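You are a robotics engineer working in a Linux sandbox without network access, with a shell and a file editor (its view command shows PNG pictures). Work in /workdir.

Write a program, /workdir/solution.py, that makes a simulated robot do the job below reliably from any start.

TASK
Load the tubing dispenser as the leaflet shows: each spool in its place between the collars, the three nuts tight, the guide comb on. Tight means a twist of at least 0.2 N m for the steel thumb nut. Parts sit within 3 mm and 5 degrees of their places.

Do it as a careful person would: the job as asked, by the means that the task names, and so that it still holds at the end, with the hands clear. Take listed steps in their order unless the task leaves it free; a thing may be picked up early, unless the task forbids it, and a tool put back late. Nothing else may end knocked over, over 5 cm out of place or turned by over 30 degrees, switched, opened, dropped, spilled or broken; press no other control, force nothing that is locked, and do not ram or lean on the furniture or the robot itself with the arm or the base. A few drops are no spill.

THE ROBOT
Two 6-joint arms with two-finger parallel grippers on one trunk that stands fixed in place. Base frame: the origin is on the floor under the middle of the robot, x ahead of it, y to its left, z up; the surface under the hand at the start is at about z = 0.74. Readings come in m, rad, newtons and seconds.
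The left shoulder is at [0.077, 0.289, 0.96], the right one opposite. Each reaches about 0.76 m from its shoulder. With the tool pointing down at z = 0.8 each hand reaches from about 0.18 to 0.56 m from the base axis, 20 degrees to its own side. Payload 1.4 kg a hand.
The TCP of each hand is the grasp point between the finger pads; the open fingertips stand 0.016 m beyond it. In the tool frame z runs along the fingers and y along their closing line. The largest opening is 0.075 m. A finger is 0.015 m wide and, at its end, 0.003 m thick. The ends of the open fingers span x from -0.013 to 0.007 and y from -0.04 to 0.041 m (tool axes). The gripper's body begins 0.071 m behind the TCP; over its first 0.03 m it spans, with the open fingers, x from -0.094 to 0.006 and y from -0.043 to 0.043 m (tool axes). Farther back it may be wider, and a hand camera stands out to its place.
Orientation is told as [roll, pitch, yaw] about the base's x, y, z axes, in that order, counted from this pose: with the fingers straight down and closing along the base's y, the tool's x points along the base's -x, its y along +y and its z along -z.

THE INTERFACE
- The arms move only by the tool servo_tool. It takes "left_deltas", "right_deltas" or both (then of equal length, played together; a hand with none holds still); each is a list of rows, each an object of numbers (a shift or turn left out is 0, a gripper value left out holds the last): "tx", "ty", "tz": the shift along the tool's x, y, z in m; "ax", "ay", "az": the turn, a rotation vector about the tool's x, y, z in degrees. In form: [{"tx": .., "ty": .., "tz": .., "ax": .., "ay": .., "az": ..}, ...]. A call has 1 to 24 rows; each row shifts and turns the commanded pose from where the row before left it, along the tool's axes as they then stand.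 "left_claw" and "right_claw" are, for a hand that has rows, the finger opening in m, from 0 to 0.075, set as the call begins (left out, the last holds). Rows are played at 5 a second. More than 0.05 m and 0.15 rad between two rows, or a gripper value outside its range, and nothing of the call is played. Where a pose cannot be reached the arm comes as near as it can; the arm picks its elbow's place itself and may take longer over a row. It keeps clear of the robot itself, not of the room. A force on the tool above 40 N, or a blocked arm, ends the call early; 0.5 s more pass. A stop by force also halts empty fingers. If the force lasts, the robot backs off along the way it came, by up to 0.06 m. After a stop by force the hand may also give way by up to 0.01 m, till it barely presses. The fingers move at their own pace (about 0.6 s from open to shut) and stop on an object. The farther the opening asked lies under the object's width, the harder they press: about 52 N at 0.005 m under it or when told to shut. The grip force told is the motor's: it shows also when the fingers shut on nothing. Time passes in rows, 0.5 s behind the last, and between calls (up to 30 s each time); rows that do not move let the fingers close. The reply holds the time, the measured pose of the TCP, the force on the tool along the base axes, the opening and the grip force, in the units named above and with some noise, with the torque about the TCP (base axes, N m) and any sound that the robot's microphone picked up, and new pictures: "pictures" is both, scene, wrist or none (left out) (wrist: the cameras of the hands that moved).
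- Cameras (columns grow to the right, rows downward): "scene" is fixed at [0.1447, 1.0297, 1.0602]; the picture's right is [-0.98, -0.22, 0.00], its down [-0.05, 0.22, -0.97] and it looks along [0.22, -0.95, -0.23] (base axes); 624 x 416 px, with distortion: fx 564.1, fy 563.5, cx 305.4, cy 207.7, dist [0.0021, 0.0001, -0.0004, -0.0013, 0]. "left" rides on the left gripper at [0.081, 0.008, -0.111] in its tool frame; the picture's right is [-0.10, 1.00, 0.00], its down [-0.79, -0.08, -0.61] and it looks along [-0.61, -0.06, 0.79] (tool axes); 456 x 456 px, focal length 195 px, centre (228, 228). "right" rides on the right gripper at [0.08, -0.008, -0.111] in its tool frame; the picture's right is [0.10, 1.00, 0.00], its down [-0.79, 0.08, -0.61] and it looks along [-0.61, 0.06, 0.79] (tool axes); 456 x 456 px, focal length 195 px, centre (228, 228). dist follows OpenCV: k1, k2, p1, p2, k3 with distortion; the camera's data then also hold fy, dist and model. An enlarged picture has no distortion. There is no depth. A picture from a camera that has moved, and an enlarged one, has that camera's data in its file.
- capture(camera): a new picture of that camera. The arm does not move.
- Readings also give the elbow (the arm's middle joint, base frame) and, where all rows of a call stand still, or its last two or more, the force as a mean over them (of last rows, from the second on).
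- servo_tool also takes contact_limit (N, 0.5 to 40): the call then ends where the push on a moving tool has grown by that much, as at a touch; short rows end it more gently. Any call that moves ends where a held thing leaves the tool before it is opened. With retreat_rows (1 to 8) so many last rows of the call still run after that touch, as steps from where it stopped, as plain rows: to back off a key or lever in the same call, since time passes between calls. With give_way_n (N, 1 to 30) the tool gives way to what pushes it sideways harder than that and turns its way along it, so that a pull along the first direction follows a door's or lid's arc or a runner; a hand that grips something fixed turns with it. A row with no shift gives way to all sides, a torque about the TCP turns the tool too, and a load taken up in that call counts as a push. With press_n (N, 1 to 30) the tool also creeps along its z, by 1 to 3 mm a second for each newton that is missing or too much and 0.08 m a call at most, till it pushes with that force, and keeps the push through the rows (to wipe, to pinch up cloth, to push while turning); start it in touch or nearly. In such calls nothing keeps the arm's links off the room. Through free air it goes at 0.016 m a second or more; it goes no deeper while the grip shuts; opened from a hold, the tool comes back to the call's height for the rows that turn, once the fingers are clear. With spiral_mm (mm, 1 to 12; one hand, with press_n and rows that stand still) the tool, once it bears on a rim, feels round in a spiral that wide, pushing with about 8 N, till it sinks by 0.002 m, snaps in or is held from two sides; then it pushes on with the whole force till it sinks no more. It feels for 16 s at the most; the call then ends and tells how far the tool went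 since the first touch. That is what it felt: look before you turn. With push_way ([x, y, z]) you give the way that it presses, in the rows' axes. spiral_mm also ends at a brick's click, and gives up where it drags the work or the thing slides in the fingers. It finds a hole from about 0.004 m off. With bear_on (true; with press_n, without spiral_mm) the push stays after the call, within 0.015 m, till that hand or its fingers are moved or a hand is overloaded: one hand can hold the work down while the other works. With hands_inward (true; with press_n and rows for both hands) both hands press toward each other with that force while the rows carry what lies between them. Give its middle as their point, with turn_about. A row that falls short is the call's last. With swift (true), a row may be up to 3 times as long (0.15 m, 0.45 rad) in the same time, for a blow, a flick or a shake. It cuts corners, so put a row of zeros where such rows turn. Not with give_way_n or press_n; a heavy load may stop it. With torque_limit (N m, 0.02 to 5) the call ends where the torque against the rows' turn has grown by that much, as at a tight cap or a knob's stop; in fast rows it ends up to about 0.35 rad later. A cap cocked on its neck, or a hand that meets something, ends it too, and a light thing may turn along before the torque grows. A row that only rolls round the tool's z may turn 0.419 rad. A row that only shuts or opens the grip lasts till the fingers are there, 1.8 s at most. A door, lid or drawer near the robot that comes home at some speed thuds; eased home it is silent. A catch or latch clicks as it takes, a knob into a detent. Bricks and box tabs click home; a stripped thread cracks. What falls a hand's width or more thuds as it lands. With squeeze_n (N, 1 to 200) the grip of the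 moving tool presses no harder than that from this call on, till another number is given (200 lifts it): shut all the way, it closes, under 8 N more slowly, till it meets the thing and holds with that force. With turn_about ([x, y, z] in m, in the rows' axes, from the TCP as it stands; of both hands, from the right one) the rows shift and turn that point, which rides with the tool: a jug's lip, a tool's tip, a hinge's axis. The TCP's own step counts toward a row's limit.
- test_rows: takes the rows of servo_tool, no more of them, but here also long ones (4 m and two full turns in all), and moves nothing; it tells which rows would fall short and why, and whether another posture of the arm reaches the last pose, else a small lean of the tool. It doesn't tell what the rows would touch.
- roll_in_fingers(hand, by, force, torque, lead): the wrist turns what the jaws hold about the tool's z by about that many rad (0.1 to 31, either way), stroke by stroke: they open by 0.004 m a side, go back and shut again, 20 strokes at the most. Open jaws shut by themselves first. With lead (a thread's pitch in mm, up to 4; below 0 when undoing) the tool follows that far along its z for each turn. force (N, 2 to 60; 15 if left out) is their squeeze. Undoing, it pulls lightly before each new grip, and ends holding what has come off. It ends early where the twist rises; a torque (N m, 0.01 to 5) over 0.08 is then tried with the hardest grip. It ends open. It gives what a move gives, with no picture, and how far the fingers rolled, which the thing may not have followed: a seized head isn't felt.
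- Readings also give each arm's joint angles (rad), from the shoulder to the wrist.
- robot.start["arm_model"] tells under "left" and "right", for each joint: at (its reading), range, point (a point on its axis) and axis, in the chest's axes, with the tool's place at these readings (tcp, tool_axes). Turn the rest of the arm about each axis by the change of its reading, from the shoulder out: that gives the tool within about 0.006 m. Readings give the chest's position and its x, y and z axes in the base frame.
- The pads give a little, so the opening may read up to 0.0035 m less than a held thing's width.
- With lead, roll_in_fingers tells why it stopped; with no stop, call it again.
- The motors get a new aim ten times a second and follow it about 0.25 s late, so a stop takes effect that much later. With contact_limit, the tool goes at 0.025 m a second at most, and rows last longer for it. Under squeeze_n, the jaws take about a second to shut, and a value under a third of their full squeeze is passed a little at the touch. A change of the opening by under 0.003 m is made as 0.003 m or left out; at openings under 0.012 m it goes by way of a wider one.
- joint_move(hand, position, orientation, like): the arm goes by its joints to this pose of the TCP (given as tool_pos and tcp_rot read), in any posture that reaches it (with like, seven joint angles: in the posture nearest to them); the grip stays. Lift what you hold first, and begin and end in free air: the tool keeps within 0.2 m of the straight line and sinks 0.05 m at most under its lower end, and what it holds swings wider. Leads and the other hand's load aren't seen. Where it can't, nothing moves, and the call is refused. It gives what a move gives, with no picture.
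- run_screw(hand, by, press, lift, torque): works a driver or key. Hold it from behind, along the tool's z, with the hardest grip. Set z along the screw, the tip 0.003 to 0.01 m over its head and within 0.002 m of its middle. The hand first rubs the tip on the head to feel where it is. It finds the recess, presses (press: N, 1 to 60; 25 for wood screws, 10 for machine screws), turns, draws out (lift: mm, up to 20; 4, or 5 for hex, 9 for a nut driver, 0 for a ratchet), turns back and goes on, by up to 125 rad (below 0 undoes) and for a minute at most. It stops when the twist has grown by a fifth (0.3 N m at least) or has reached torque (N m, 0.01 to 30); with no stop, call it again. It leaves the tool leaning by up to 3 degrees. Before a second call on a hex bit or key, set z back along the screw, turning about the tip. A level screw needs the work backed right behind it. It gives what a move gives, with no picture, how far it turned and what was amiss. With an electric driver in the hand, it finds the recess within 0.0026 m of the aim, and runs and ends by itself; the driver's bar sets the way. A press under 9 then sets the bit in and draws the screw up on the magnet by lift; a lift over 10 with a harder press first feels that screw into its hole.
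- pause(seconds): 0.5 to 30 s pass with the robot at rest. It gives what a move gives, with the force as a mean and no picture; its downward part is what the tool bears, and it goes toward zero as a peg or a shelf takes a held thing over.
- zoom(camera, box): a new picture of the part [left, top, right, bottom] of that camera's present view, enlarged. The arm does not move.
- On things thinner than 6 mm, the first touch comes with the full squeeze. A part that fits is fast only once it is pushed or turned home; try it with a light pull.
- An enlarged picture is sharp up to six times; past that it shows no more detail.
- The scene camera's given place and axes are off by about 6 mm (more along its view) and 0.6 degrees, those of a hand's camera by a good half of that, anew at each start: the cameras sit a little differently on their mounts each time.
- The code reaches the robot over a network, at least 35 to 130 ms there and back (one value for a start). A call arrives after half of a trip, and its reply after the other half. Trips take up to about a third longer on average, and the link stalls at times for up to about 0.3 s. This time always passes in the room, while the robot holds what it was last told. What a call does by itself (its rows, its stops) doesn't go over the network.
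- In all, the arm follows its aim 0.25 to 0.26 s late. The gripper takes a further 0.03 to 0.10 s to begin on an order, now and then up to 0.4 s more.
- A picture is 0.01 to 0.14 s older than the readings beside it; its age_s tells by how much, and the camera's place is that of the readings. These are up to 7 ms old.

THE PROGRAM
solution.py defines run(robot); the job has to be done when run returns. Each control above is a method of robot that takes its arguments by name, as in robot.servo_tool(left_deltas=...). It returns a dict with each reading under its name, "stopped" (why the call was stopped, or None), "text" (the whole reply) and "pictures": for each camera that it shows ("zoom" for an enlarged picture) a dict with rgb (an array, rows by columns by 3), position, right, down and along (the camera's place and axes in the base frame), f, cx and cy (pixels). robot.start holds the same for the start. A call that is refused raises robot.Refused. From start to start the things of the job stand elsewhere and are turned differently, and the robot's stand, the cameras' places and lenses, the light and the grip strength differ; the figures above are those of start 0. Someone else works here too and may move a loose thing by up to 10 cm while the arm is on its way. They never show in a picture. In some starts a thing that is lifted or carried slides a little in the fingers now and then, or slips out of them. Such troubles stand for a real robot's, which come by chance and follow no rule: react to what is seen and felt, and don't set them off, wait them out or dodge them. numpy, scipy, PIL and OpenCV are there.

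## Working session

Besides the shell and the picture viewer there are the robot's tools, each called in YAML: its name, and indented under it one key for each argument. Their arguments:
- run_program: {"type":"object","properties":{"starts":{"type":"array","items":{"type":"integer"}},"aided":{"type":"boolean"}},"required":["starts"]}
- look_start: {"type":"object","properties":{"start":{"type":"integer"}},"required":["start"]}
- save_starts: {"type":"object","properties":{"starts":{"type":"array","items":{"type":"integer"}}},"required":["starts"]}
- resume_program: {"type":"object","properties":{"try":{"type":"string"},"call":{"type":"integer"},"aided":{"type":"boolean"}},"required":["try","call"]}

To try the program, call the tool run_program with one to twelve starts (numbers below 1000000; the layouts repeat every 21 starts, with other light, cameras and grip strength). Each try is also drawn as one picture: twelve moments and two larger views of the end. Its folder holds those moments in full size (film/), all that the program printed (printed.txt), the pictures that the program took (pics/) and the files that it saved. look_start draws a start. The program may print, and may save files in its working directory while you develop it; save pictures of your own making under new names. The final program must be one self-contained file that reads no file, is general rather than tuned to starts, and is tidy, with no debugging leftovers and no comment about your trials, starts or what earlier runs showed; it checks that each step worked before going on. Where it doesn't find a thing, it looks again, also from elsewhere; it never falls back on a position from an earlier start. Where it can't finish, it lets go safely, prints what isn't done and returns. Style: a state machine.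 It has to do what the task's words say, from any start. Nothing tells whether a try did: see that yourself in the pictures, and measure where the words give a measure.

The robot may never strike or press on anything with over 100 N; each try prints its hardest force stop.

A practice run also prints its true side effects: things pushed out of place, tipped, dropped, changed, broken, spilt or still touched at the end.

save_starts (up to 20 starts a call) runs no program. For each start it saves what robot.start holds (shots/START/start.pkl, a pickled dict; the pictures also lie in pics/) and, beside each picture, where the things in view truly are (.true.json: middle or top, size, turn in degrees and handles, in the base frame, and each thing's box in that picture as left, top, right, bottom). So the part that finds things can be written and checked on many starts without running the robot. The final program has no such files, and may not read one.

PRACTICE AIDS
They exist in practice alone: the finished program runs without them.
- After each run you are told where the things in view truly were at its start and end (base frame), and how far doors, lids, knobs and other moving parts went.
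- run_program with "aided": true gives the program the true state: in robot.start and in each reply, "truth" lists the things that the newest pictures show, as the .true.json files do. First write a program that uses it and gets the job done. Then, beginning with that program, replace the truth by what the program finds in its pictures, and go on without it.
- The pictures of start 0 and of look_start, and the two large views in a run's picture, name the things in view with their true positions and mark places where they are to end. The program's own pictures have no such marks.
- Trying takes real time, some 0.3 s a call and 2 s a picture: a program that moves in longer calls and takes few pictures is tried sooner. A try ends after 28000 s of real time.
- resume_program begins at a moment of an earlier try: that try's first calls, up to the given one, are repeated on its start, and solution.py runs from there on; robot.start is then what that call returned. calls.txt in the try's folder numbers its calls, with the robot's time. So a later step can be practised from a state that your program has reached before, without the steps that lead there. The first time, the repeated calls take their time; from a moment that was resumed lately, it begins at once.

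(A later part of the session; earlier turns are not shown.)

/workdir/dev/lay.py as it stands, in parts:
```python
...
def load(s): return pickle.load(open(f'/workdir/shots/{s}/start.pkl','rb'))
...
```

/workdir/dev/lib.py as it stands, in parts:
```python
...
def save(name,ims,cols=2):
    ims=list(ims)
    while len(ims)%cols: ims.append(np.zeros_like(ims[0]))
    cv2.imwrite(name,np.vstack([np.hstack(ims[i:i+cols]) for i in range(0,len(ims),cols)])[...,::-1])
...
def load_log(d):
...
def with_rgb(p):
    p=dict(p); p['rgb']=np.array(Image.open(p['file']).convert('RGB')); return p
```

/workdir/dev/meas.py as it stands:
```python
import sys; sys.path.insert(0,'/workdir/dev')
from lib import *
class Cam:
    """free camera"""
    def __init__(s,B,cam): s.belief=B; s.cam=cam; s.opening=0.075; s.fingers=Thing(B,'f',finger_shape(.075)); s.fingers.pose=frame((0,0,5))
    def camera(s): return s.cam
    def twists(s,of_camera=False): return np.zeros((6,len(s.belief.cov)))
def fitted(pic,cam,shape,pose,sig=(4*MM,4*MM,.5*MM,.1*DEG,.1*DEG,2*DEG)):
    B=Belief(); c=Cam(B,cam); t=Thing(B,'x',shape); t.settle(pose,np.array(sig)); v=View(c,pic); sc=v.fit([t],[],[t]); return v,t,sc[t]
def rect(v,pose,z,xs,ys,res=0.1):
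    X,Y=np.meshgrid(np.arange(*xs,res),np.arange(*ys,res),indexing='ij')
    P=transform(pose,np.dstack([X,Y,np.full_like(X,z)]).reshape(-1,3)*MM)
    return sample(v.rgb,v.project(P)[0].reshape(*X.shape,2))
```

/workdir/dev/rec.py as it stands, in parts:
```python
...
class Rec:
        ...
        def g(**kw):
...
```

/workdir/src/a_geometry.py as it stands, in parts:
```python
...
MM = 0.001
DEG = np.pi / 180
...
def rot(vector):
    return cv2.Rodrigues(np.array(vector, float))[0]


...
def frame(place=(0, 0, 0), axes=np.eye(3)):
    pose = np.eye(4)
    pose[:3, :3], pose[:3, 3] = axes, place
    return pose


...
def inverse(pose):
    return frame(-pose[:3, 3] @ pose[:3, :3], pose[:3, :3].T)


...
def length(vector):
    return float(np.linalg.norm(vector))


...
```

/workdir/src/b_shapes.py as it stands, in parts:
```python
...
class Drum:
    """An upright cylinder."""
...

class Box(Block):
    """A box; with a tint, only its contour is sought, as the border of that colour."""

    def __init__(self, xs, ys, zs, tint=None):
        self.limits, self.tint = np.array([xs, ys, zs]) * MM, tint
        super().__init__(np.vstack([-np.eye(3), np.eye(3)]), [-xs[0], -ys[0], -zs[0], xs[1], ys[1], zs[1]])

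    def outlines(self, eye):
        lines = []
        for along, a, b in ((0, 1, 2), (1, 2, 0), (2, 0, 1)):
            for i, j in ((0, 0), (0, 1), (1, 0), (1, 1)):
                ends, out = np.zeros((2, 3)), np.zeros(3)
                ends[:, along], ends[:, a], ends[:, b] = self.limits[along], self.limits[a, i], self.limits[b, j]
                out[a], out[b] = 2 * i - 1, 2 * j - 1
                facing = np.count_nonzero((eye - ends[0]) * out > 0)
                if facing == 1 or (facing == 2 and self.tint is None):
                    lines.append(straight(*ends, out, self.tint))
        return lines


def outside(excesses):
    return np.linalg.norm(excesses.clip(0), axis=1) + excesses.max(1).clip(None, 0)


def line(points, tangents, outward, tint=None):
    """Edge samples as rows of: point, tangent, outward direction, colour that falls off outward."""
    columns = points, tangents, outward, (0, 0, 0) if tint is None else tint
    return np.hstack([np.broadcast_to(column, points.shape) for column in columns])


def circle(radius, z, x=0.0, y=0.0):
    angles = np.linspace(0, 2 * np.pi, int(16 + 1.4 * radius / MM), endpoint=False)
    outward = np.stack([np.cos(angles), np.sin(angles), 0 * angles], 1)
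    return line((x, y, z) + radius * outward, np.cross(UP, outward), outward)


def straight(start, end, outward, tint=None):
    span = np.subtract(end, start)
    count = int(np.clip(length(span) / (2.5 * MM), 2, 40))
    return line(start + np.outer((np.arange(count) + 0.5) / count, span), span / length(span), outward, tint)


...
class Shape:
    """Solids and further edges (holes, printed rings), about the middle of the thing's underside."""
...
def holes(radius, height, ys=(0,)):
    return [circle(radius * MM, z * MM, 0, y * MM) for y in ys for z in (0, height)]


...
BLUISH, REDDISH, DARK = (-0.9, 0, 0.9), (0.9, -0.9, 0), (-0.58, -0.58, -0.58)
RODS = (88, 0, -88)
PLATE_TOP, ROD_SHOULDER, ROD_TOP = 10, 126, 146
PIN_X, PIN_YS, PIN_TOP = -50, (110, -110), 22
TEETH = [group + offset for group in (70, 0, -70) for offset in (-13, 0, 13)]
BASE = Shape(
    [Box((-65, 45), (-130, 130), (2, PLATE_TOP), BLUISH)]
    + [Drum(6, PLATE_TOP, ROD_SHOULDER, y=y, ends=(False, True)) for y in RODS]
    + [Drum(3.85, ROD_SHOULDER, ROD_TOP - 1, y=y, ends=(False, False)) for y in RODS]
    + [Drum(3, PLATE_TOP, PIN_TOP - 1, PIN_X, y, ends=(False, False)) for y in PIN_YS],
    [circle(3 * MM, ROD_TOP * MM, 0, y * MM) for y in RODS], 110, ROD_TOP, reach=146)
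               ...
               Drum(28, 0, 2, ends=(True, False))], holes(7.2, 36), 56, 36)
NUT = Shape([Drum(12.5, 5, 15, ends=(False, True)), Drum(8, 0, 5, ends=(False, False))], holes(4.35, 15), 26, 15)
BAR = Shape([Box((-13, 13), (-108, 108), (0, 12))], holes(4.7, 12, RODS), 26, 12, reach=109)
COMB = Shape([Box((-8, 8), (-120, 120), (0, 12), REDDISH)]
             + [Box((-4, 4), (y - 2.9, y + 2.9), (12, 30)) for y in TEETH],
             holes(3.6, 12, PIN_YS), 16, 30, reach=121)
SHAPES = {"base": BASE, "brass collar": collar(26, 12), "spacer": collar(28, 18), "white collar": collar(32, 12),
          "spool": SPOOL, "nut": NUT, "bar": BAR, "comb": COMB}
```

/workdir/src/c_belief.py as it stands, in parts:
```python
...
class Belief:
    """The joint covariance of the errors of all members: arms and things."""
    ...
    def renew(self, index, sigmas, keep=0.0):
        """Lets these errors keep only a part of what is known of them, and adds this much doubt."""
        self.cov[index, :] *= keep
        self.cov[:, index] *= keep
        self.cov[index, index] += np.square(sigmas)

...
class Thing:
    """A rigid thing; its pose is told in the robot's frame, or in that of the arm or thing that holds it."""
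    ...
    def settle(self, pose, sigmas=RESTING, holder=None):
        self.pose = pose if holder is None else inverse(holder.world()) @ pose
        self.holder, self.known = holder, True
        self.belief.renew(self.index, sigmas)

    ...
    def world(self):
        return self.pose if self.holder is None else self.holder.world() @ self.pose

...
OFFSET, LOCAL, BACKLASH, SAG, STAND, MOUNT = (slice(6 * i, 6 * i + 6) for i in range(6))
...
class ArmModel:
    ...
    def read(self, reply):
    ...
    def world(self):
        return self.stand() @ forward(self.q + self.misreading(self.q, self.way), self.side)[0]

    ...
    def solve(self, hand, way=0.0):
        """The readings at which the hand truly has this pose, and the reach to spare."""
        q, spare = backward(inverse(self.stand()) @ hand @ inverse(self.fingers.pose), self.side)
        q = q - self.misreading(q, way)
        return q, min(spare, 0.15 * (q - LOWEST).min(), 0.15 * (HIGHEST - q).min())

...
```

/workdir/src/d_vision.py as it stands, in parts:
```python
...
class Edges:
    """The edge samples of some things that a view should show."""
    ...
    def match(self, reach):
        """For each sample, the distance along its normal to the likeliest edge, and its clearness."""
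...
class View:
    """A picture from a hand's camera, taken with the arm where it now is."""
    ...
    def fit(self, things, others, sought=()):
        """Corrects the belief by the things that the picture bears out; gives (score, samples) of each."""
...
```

View /workdir/tmp/a.png

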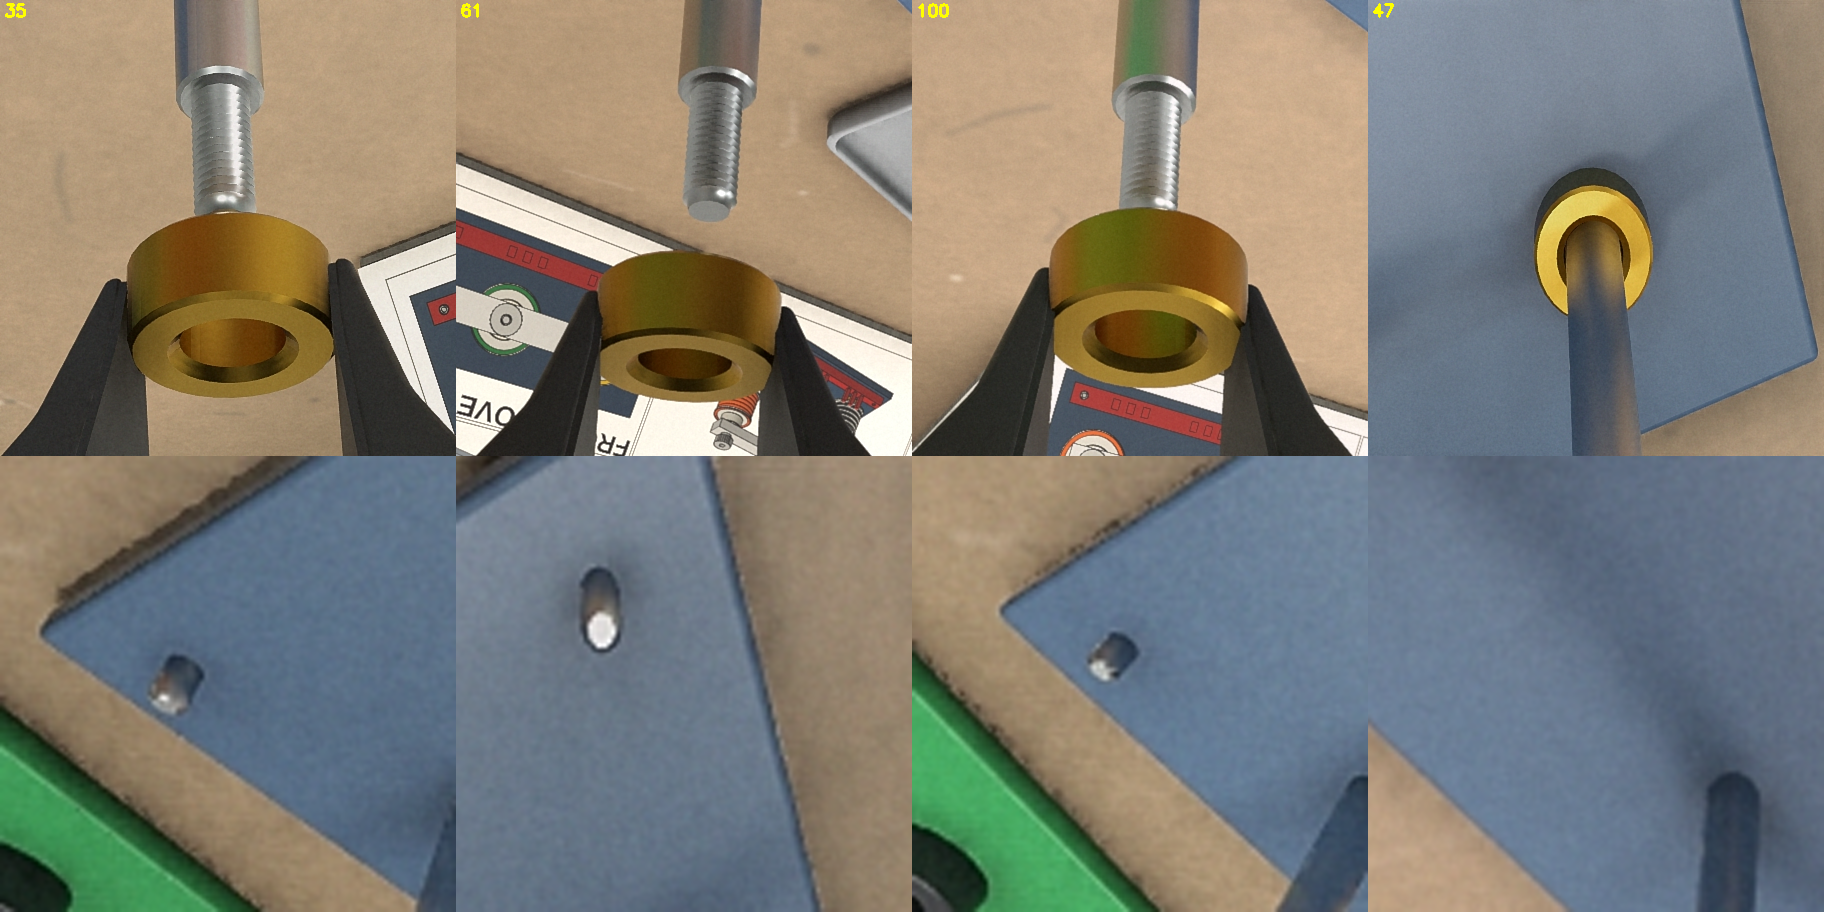

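```bash
cd /workdir && python3 - <<'E'
def sub(path, old, new, count=1):
    s=open(path).read(); assert old in s, (path, old); open(path,'w').write(s.replace(old,new,count))
p='src/b_shapes.py'
s=open(p).read(); a=s.index('class Box(Block)'); b=s.index('def outside')
s=s[:a]+'''class Box(Block):
    """A box. If its edges are rounded, only its contour is sought; a tint is the colour that ends there."""

    def __init__(self, xs, ys, zs, rounding=0.0, tint=None):
        self.limits, self.rounding, self.tint = np.array([xs, ys, zs]) * MM, rounding * MM, tint
        super().__init__(np.vstack([-np.eye(3), np.eye(3)]), [-xs[0], -ys[0], -zs[0], xs[1], ys[1], zs[1]])

    def outlines(self, eye):
        lines, core = [], self.limits + (self.rounding, -self.rounding)
        for along, a, b in ((0, 1, 2), (1, 2, 0), (2, 0, 1)):
            for i, j in ((0, 0), (0, 1), (1, 0), (1, 1)):
                ends, out = np.zeros((2, 3)), np.zeros(3)
                ends[:, along], ends[:, a], ends[:, b] = core[along], core[a, i], core[b, j]
                out[a], out[b] = 2 * i - 1, 2 * j - 1
                facing = np.count_nonzero((eye - ends[0]) * out > 0)
                if facing == 1 or (facing == 2 and not self.rounding):
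                    normal = np.cross(eye - ends[0], np.eye(3)[along])
                    normal *= np.sign(normal @ out) / length(normal)
                    lines.append(straight(*ends + self.rounding * normal, out, self.tint))
        return lines


'''+s[b:]
open(p,'w').write(s)
sub(p,'Box((-65, 45), (-130, 130), (2, PLATE_TOP), BLUISH)','Box((-65, 45), (-130, 130), (0, PLATE_TOP), 2, BLUISH)')
sub(p,'(0, 12), REDDISH)','(0, 12), 0.4, REDDISH)')
sub(p,'(y - 2.9, y + 2.9), (12, 30))','(y - 2.9, y + 2.9), (11, 30), 1)')
sub(p,'PLATE_TOP, ROD_SHOULDER, ROD_TOP = 10, 126, 146','PLATE_TOP, ROD_SHOULDER, ROD_TOP = 12, 126, 146')
E
cat >> dev/lib.py <<'E'
import io, zlib
class _U(pickle.Unpickler):
    def persistent_load(s,p): return None if p=='robot' else SHAPES[p[6:]] if p.startswith('shape:') else globals()[p[6:]]
def load_chk(d,call=None):
    C=pickle.load(open(d+'/chk.pkl','rb')); k=max(C) if call is None else max(c for c in C if c<=call)
    return _U(io.BytesIO(zlib.decompress(C[k][2]))).load()
E
cat > dev/dims.py <<'E'
import sys; sys.path.insert(0,'/workdir/dev')
from meas import *
def groups_of(d,pairs):
    log,_=load_log(d); job=load_chk(d); G=[]
    for cs in pairs:
        r=log[cs[0]-1][2]; kw=log[cs[0]][1]; a=[a for a in job.bench.arms if a.name==kw['camera']][0]; a.read(r)
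        G.append([inverse(job.bench.base.world())@a.camera(),[with_rgb(log[c][2]['pictures']['zoom']) for c in cs]])
    return G
def bundle(G,make,P,free,iters=(6,4,3,2,2,1.5,1.5),skip=lambda e:np.zeros(len(e.rows),bool)):
    B=Belief(); t=Thing(B,'x',make(P)); t.settle(np.eye(4)); cams=[Cam(B,g[0]) for g in G]; V=[[View(c,p) for p in g[1]] for c,g in zip(cams,G)]
    for reach in iters:
        rows=[];rhs=[];W=[];tags=[]
        for k,(c,vs) in enumerate(zip(cams,V)):
            for v in vs:
                t.shape=make(P); e=Edges(v,[t],[]); m,cl=e.match(reach*max(1,v.f/500)); eye=c.cam[:3,3]
                allr=np.vstack(t.shape.outlines(eye)); idx=[int(np.argmin(np.abs(allr[:,:6]-r[:6]).sum(1))) for r in e.rows]
                push=np.einsum('ni,nij->nj',e.normals,e.slopes); J=np.zeros((len(m),6*len(G)+len(free)))
                J[:,6*k:6*k+6]=-np.hstack([push,np.cross(e.points,push)])
                for j,n in enumerate(free):
                    r2=np.vstack(make({**P,n:P[n]+1e-4}).outlines(eye))
                    if len(r2)==len(allr): J[:,6*len(G)+j]=((r2-allr)[idx,:3]*push).sum(1)/1e-4
                nz=np.hypot(.5,.1*MM*v.f/e.depths); w=cl*e.shares/nz**2/(1+(m/np.maximum(nz,reach/2))**2)*~skip(e)
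                rows.append(J);rhs.append(m);W.append(w);tags.append(np.c_[e.rows[:,:9],m*e.depths/v.f*1e3,cl,np.full(len(m),k)])
        J=np.vstack(rows);m=np.concatenate(rhs);w=np.concatenate(W)
        H=J.T@(J*w[:,None])+np.diag(([1/.01**2]*3+[1/.03**2]*3)*len(G)+[1/2**2]*len(free)); x=np.linalg.solve(H,J.T@(w*m))
        for k,c in enumerate(cams): c.cam=frame(x[6*k:6*k+3],rot(x[6*k+3:6*k+6]))@c.cam
        for j,n in enumerate(free): P[n]+=x[6*len(G)+j]
    sd=np.sqrt(np.diag(np.linalg.inv(H)))[6*len(G):]
    print(' '.join('%s %.2f±%.2f'%(n,P[n],s) for n,s in zip(free,sd)))
    return np.vstack(tags),V,t
if __name__=='__main__':
    G=groups_of('/workdir/runs/012_start13',[(28,29),(60,61),(93,94),(128,129),(46,47),(78,79),(111,112),(146,147)])
    def make(P):
        return Shape([Box((P['x0'],P['x1']),(-P['y'],P['y']),(0,12),P['r'],BLUISH)]+[Drum(6,12,P['sh'],y=y,ends=(False,True)) for y in RODS]
         +[Drum(P['rt'],P['sh']+1,P['top']-3,y=y,ends=(False,False)) for y in RODS]+[Drum(3,12,P['pt']-1.5,P['px'],y*P['py'],ends=(False,False)) for y in (1,-1)],
         [circle(P['rtop']*MM,P['top']*MM,0,y*MM) for y in RODS]+[circle(2*MM,P['pt']*MM,P['px']*MM,y*P['py']*MM) for y in (1,-1)],110,146,reach=146)
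    for skip in (lambda e:np.zeros(len(e.rows),bool),lambda e:e.rows[:,2]<0.005):
        P=dict(x0=-65,x1=45,y=130,r=2,sh=125.4,rt=3.85,top=147,rtop=3,pt=23,px=-50,py=110)
        T,V,t=bundle(G,make,P,['x0','x1','y','sh','rt','top','rtop','pt','px','py'],skip=skip)
        for nm,m in (('bottom',T[:,2]<.005),('top far',(T[:,2]>.005)&(T[:,2]<.0125)&(T[:,0]>.043)),('top near',(T[:,2]>.005)&(T[:,2]<.0125)&(T[:,0]<-.063)),('top side',(T[:,2]>.005)&(T[:,2]<.0125)&(abs(T[:,1])>.128)),('rods',(T[:,2]>.03)&(T[:,2]<.12))):
            m=m&(T[:,10]>.3); print('  ',nm,m.sum(),'mean %.2f sd %.2f'%(T[m,9].mean(),T[m,9].std()) if m.any() else '')
E
python3 dev/dims.py
```

```text
x0 -65.71±0.10 x1 45.98±0.84 y 129.61±0.08 sh 119.54±0.47 rt 2.57±0.02 top 140.20±0.48 rtop 2.94±0.04 pt 16.66±0.45 px -49.95±0.08 py 109.91±0.07
   bottom 467 mean 0.01 sd 0.21
   top far 2 mean -0.09 sd 0.12
   top near 7 mean 0.34 sd 0.18
   top side 176 mean -0.00 sd 0.13
   rods 2261 mean -0.20 sd 0.56
x0 -65.65±0.12 x1 44.83±0.98 y 129.76±0.10 sh 124.84±1.06 rt 2.62±0.02 top 145.45±1.06 rtop 2.94±0.04 pt 22.17±1.06 px -49.99±0.08 py 109.94±0.06
   bottom 396 mean -0.69 sd 0.44
   top far 2 mean -0.00 sd 0.23
   top near 18 mean -0.08 sd 0.34
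   top side 189 mean 0.01 sd 0.16
   rods 1713 mean -0.23 sd 0.53
```

```bash
cd /workdir && python3 - <<'E'
def sub(path, old, new, count=1):
    s=open(path).read(); assert old in s, (path, old); open(path,'w').write(s.replace(old,new,count))
sub('src/b_shapes.py','''        super().__init__(np.vstack([-np.eye(3), np.eye(3)]), [-xs[0], -ys[0], -zs[0], xs[1], ys[1], zs[1]])''',
'''        offsets = np.array([-xs[0], -ys[0], -zs[0], xs[1], ys[1], zs[1]])
        super().__init__(np.vstack([-np.eye(3), np.eye(3)]), offsets - 0.3 * rounding)''')
s=open('dev/dims.py').read()
s=s.replace("['x0','x1','y','sh','rt','top','rtop','pt','px','py'],skip=skip)","['x0','x1','y','sh','top','rtop','pt','px','py'],skip=skip,iters=(3,3,2,2,1.5,1.5))")
s=s.replace("G.append([inverse(job.bench.base.world())@a.camera(),[with_rgb(log[c][2]['pictures']['zoom']) for c in cs]])","""pics=[with_rgb(log[c][2]['pictures']['zoom']) for c in cs]; b=job.bench.base; b.shape=BASE
        job.bench.belief.renew(a.index[LOCAL],np.full(6,0.15*DEG)); View(a,pics[0]).fit([b],[],[b])
        G.append([inverse(b.world())@a.camera(),pics])""")
s+='''    ims=[]
    for vs in V[:4]:
        for v in vs:
            e=Edges(v,[t],[]); im=v.rgb.copy()
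            for u,w in e.pixels: cv2.circle(im,(int(u+.5),int(w+.5)),0,(255,0,0),-1)
            ims.append(im)
    save('/workdir/tmp/a.png',[cv2.resize(i,None,fx=2,fy=2,interpolation=cv2.INTER_NEAREST) for i in ims[2:4]],2)
'''
open('dev/dims.py','w').write(s)
E
python3 dev/dims.py
```

```text
x0 -65.13±0.08 x1 45.58±0.10 y 129.48±0.07 sh 125.49±0.19 top 146.25±0.20 rtop 2.95±0.03 pt 23.07±0.17 px -49.99±0.07 py 109.91±0.06
   bottom 459 mean -0.30 sd 0.53
   top far 315 mean -0.05 sd 0.22
   top near 18 mean 0.60 sd 0.22
   top side 452 mean -0.04 sd 0.20
   rods 1729 mean -0.25 sd 0.34
x0 -65.54±0.11 x1 45.81±0.11 y 129.70±0.08 sh 125.95±0.20 top 146.71±0.21 rtop 2.95±0.03 pt 23.51±0.18 px -49.98±0.07 py 109.96±0.06
   bottom 392 mean -0.61 sd 0.46
   top far 313 mean -0.04 sd 0.16
   top near 18 mean -0.00 sd 0.19
   top side 458 mean 0.00 sd 0.14
   rods 1727 mean -0.25 sd 0.34
```

View /workdir/tmp/a.png

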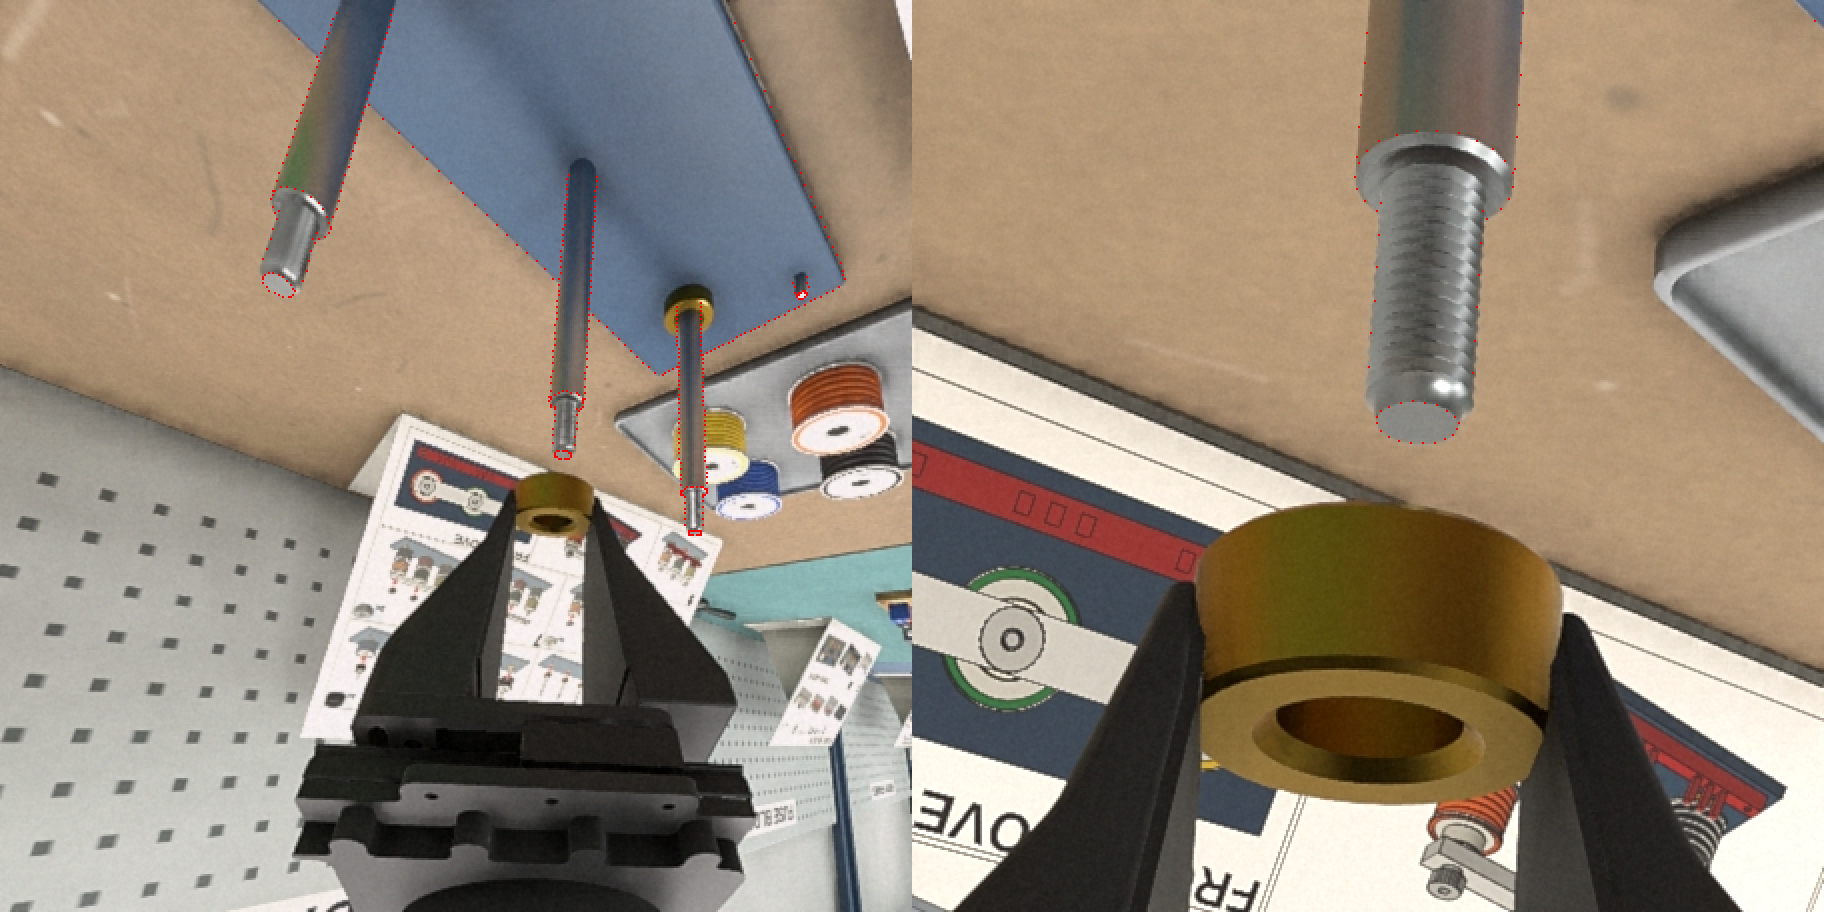

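```bash
cd /workdir && python3 - <<'E'
s=open('src/b_shapes.py').read(); a=s.index('PIN_X, PIN_YS, PIN_TOP'); b=s.index('NUT = Shape')
s=s[:a]+'''PIN_X, PIN_YS, PIN_TOP = -50, (110, -110), 23.5
TEETH = [group + offset for group in (70, 0, -70) for offset in (-13, 0, 13)]

BASE = Shape(
    [Box((-65.3, 45.6), (-129.6, 129.6), (0.6, PLATE_TOP), 2, BLUISH)]
    + [Drum(5.85, PLATE_TOP, ROD_SHOULDER - 0.5, y=y, ends=(False, True)) for y in RODS]
    + [Drum(3.8, ROD_SHOULDER, ROD_TOP - 2, y=y, ends=(False, False)) for y in RODS]
    + [Drum(3, PLATE_TOP, PIN_TOP - 1.5, PIN_X, y, ends=(True, False)) for y in PIN_YS],
    [circle(2.95 * MM, (ROD_TOP + 0.3) * MM, 0, y * MM) for y in RODS]
    + [circle(2 * MM, PIN_TOP * MM, PIN_X * MM, y * MM) for y in PIN_YS], 110, ROD_TOP, reach=146)
SPOOL = Shape([Drum(28, 34, 36), Drum(26.5, 2, 34, ends=(False, False)), Drum(28, 0, 2)],
              holes(6.6, 36) + [circle(24.5 * MM, 36 * MM)], 56, 36)
'''+s[b:]
open('src/b_shapes.py','w').write(s)
E
python3 - <<'E'
import sys; sys.path.insert(0,'/workdir/dev')
from dims import *
d='/workdir/runs/012_start13'; log,_=load_log(d); job=load_chk(d,126); a=job.bench.arms[1]; sp=job.plan.part
cam=inverse(sp.world())@a.camera()
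G=[[cam,[with_rgb(log[c][2]['pictures']['zoom'])]] for c in (126,129,135)]
def make(P): return Shape([Drum(28,P['f1'],36),Drum(P['rt'],2.5,33.5,ends=(False,False)),Drum(28,0,P['f0'])],[circle(P['b']*MM,.036),circle(P['ri']*MM,.036),circle(P['ro']*MM,.036)],56,36)
P=dict(f1=34,f0=2,rt=26.3,b=6.6,ri=24,ro=27)
T,V,t=bundle(G,make,P,list(P),iters=(2,2,1.5,1.5,1,1))
ims=[]
for vs in V[:2]:
    for v in vs:
        e=Edges(v,[t],[]); im=cv2.resize(v.rgb,None,fx=2,fy=2,interpolation=cv2.INTER_CUBIC)
        for u,w in e.pixels: cv2.circle(im,(int(2*u+1),int(2*w+1)),1,(255,0,0),-1)
        ims.append(im)
save('/workdir/tmp/a.png',ims,2)
E
```

```text
f1 33.82±0.06 f0 1.91±0.07 rt 26.60±0.03 b 8.09±0.09 ri 23.53±0.06 ro 26.90±0.06
```

View /workdir/tmp/a.png

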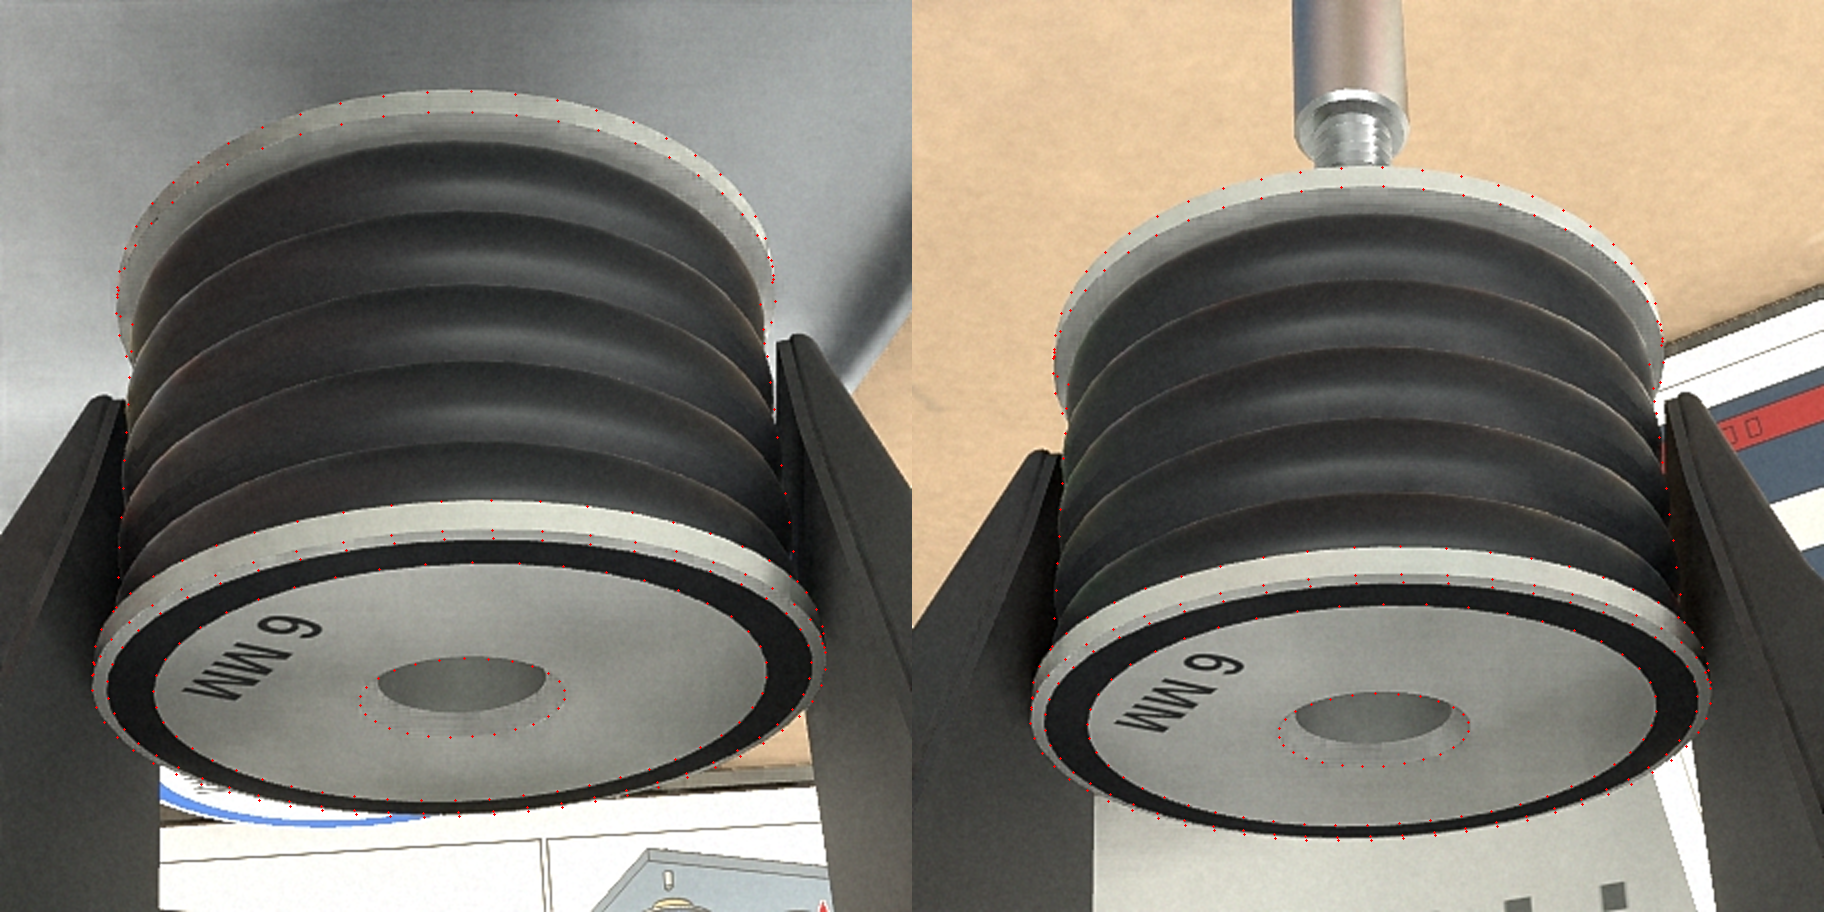

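```bash
cd /workdir && sed -i 's/holes(6.6, 36) + \[circle(24.5 \* MM, 36 \* MM)\]/holes(8, 36) + holes(23.5, 36) + holes(26.9, 36)/' src/b_shapes.py && python3 - <<'E'
import sys; sys.path.insert(0,'/workdir/dev')
from lib import *
import lay
ims=[]
for s in (0,15):
    p=lay.load(s)['pictures']['scene']; im=(255*(p['rgb']/255.)**0.5).astype(np.uint8); im=cv2.resize(im,None,fx=2,fy=2,interpolation=cv2.INTER_CUBIC)
    def P(x):
        d=np.array(x)-p['position']; return (int(2*(p['cx']+p['f']*d@p['right']/(d@p['along']))),int(2*(p['cy']+p['f']*d@p['down']/(d@p['along']))))
    for x,col in ((0.12,(255,0,0)),(0.15,(0,255,0))):
        for z in (0.893,0.84): cv2.line(im,P((x,-0.4,z)),P((x,0.4,z)),col,1)
        cv2.line(im,P((x,0.4,0.893)),P((x,0.4,0.74)),col,1);cv2.line(im,P((x,0.4,0.893)),P((-0.1,0.4,0.893)),col,1)
    cv2.circle(im,P((0.06,0.3,0.893)),4,(255,255,0),-1)
    ims.append(im[:,500:])
save('tmp/a.png',ims,2)
E
```

```text
(no output)
```

View /workdir/tmp/a.png

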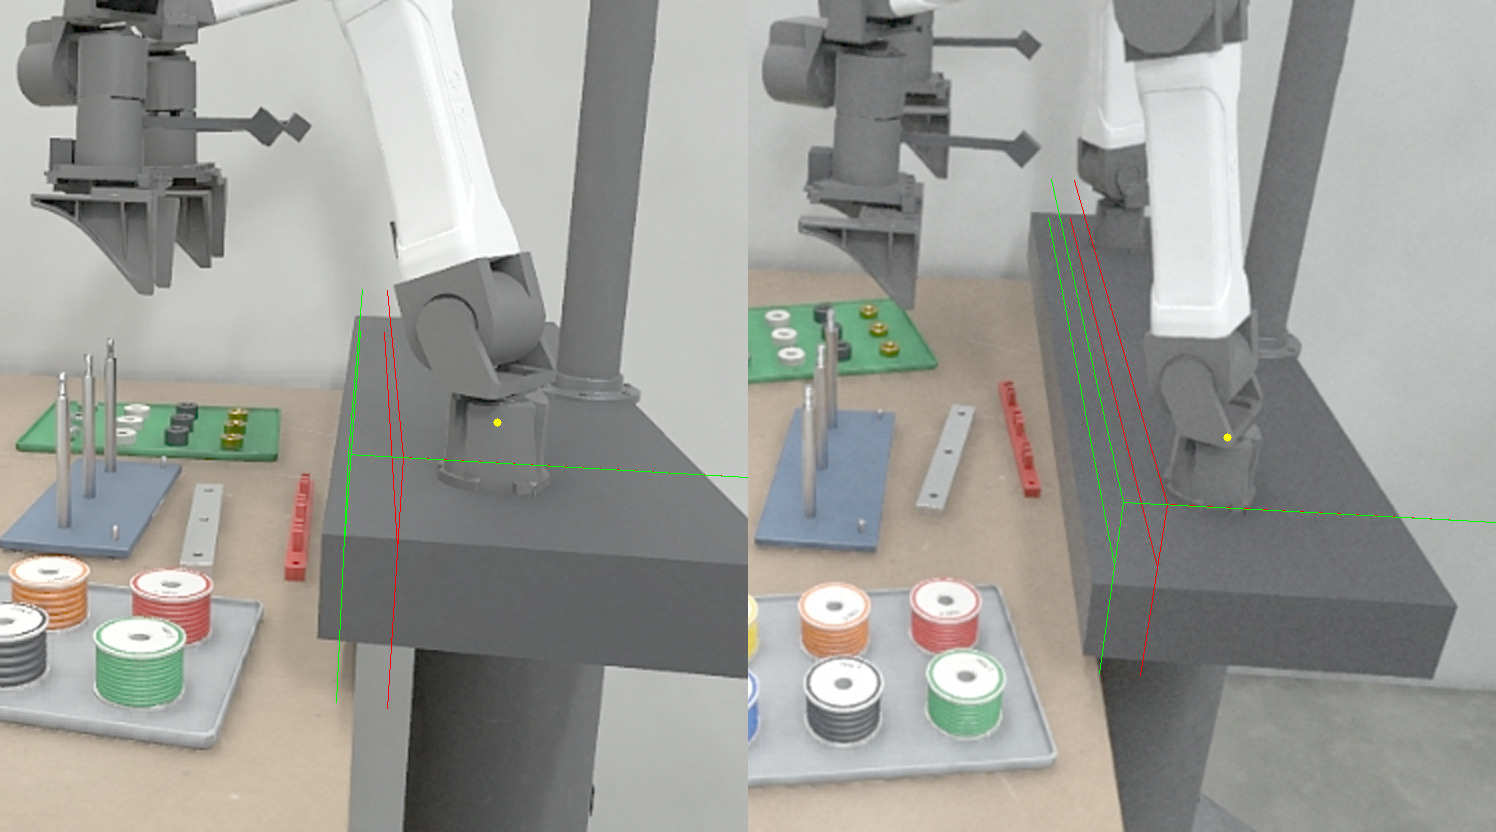

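```bash
cd /workdir && python3 - <<'E'
import sys; sys.path.insert(0,'/workdir/dev')
from lib import *
import lay
np.set_printoptions(precision=3)
def ray(p,u,v): 
    d=p['along']+(u-p['cx'])/p['f']*p['right']+(v-p['cy'])/p['f']*p['down']; return p['position'],d/np.linalg.norm(d)
def tri(rs):
    A=sum(np.eye(3)-np.outer(d,d) for o,d in rs); b=sum((np.eye(3)-np.outer(d,d))@o for o,d in rs); return np.linalg.solve(A,b)
p0,p15=[lay.load(s)['pictures']['scene'] for s in (0,15)]
for a,b in (((411.5,264),(420,291.5)),((409.5,318.5),(418,326.5)),((427.5,158),(391.5,106))): print(tri([ray(p0,*a),ray(p15,*b)]))
ims=[]
for s in (2,4,8,16,14,19):
    p=lay.load(s)['pictures']['scene']; im=p['rgb'].copy()
    def P(x):
        d=np.array(x)-p['position']; return (int(p['cx']+p['f']*d@p['right']/(d@p['along'])),int(p['cy']+p['f']*d@p['down']/(d@p['along'])))
    for x in (0.55,0.6,0.65,0.7,0.75): cv2.line(im,P((x,-0.2,.74)),P((x,0.55,.74)),(255,0,0) if x in(0.6,0.7) else (0,255,0),1)
    cv2.putText(im,str(s),(4,20),0,0.7,(255,0,255),2); ims.append(im[:,:420])
save('tmp/a.png',ims,3)
E
```

```text
[0.168 0.444 0.86 ]
[0.166 0.44  0.796]
[ 0.166 -0.38   0.858]
```

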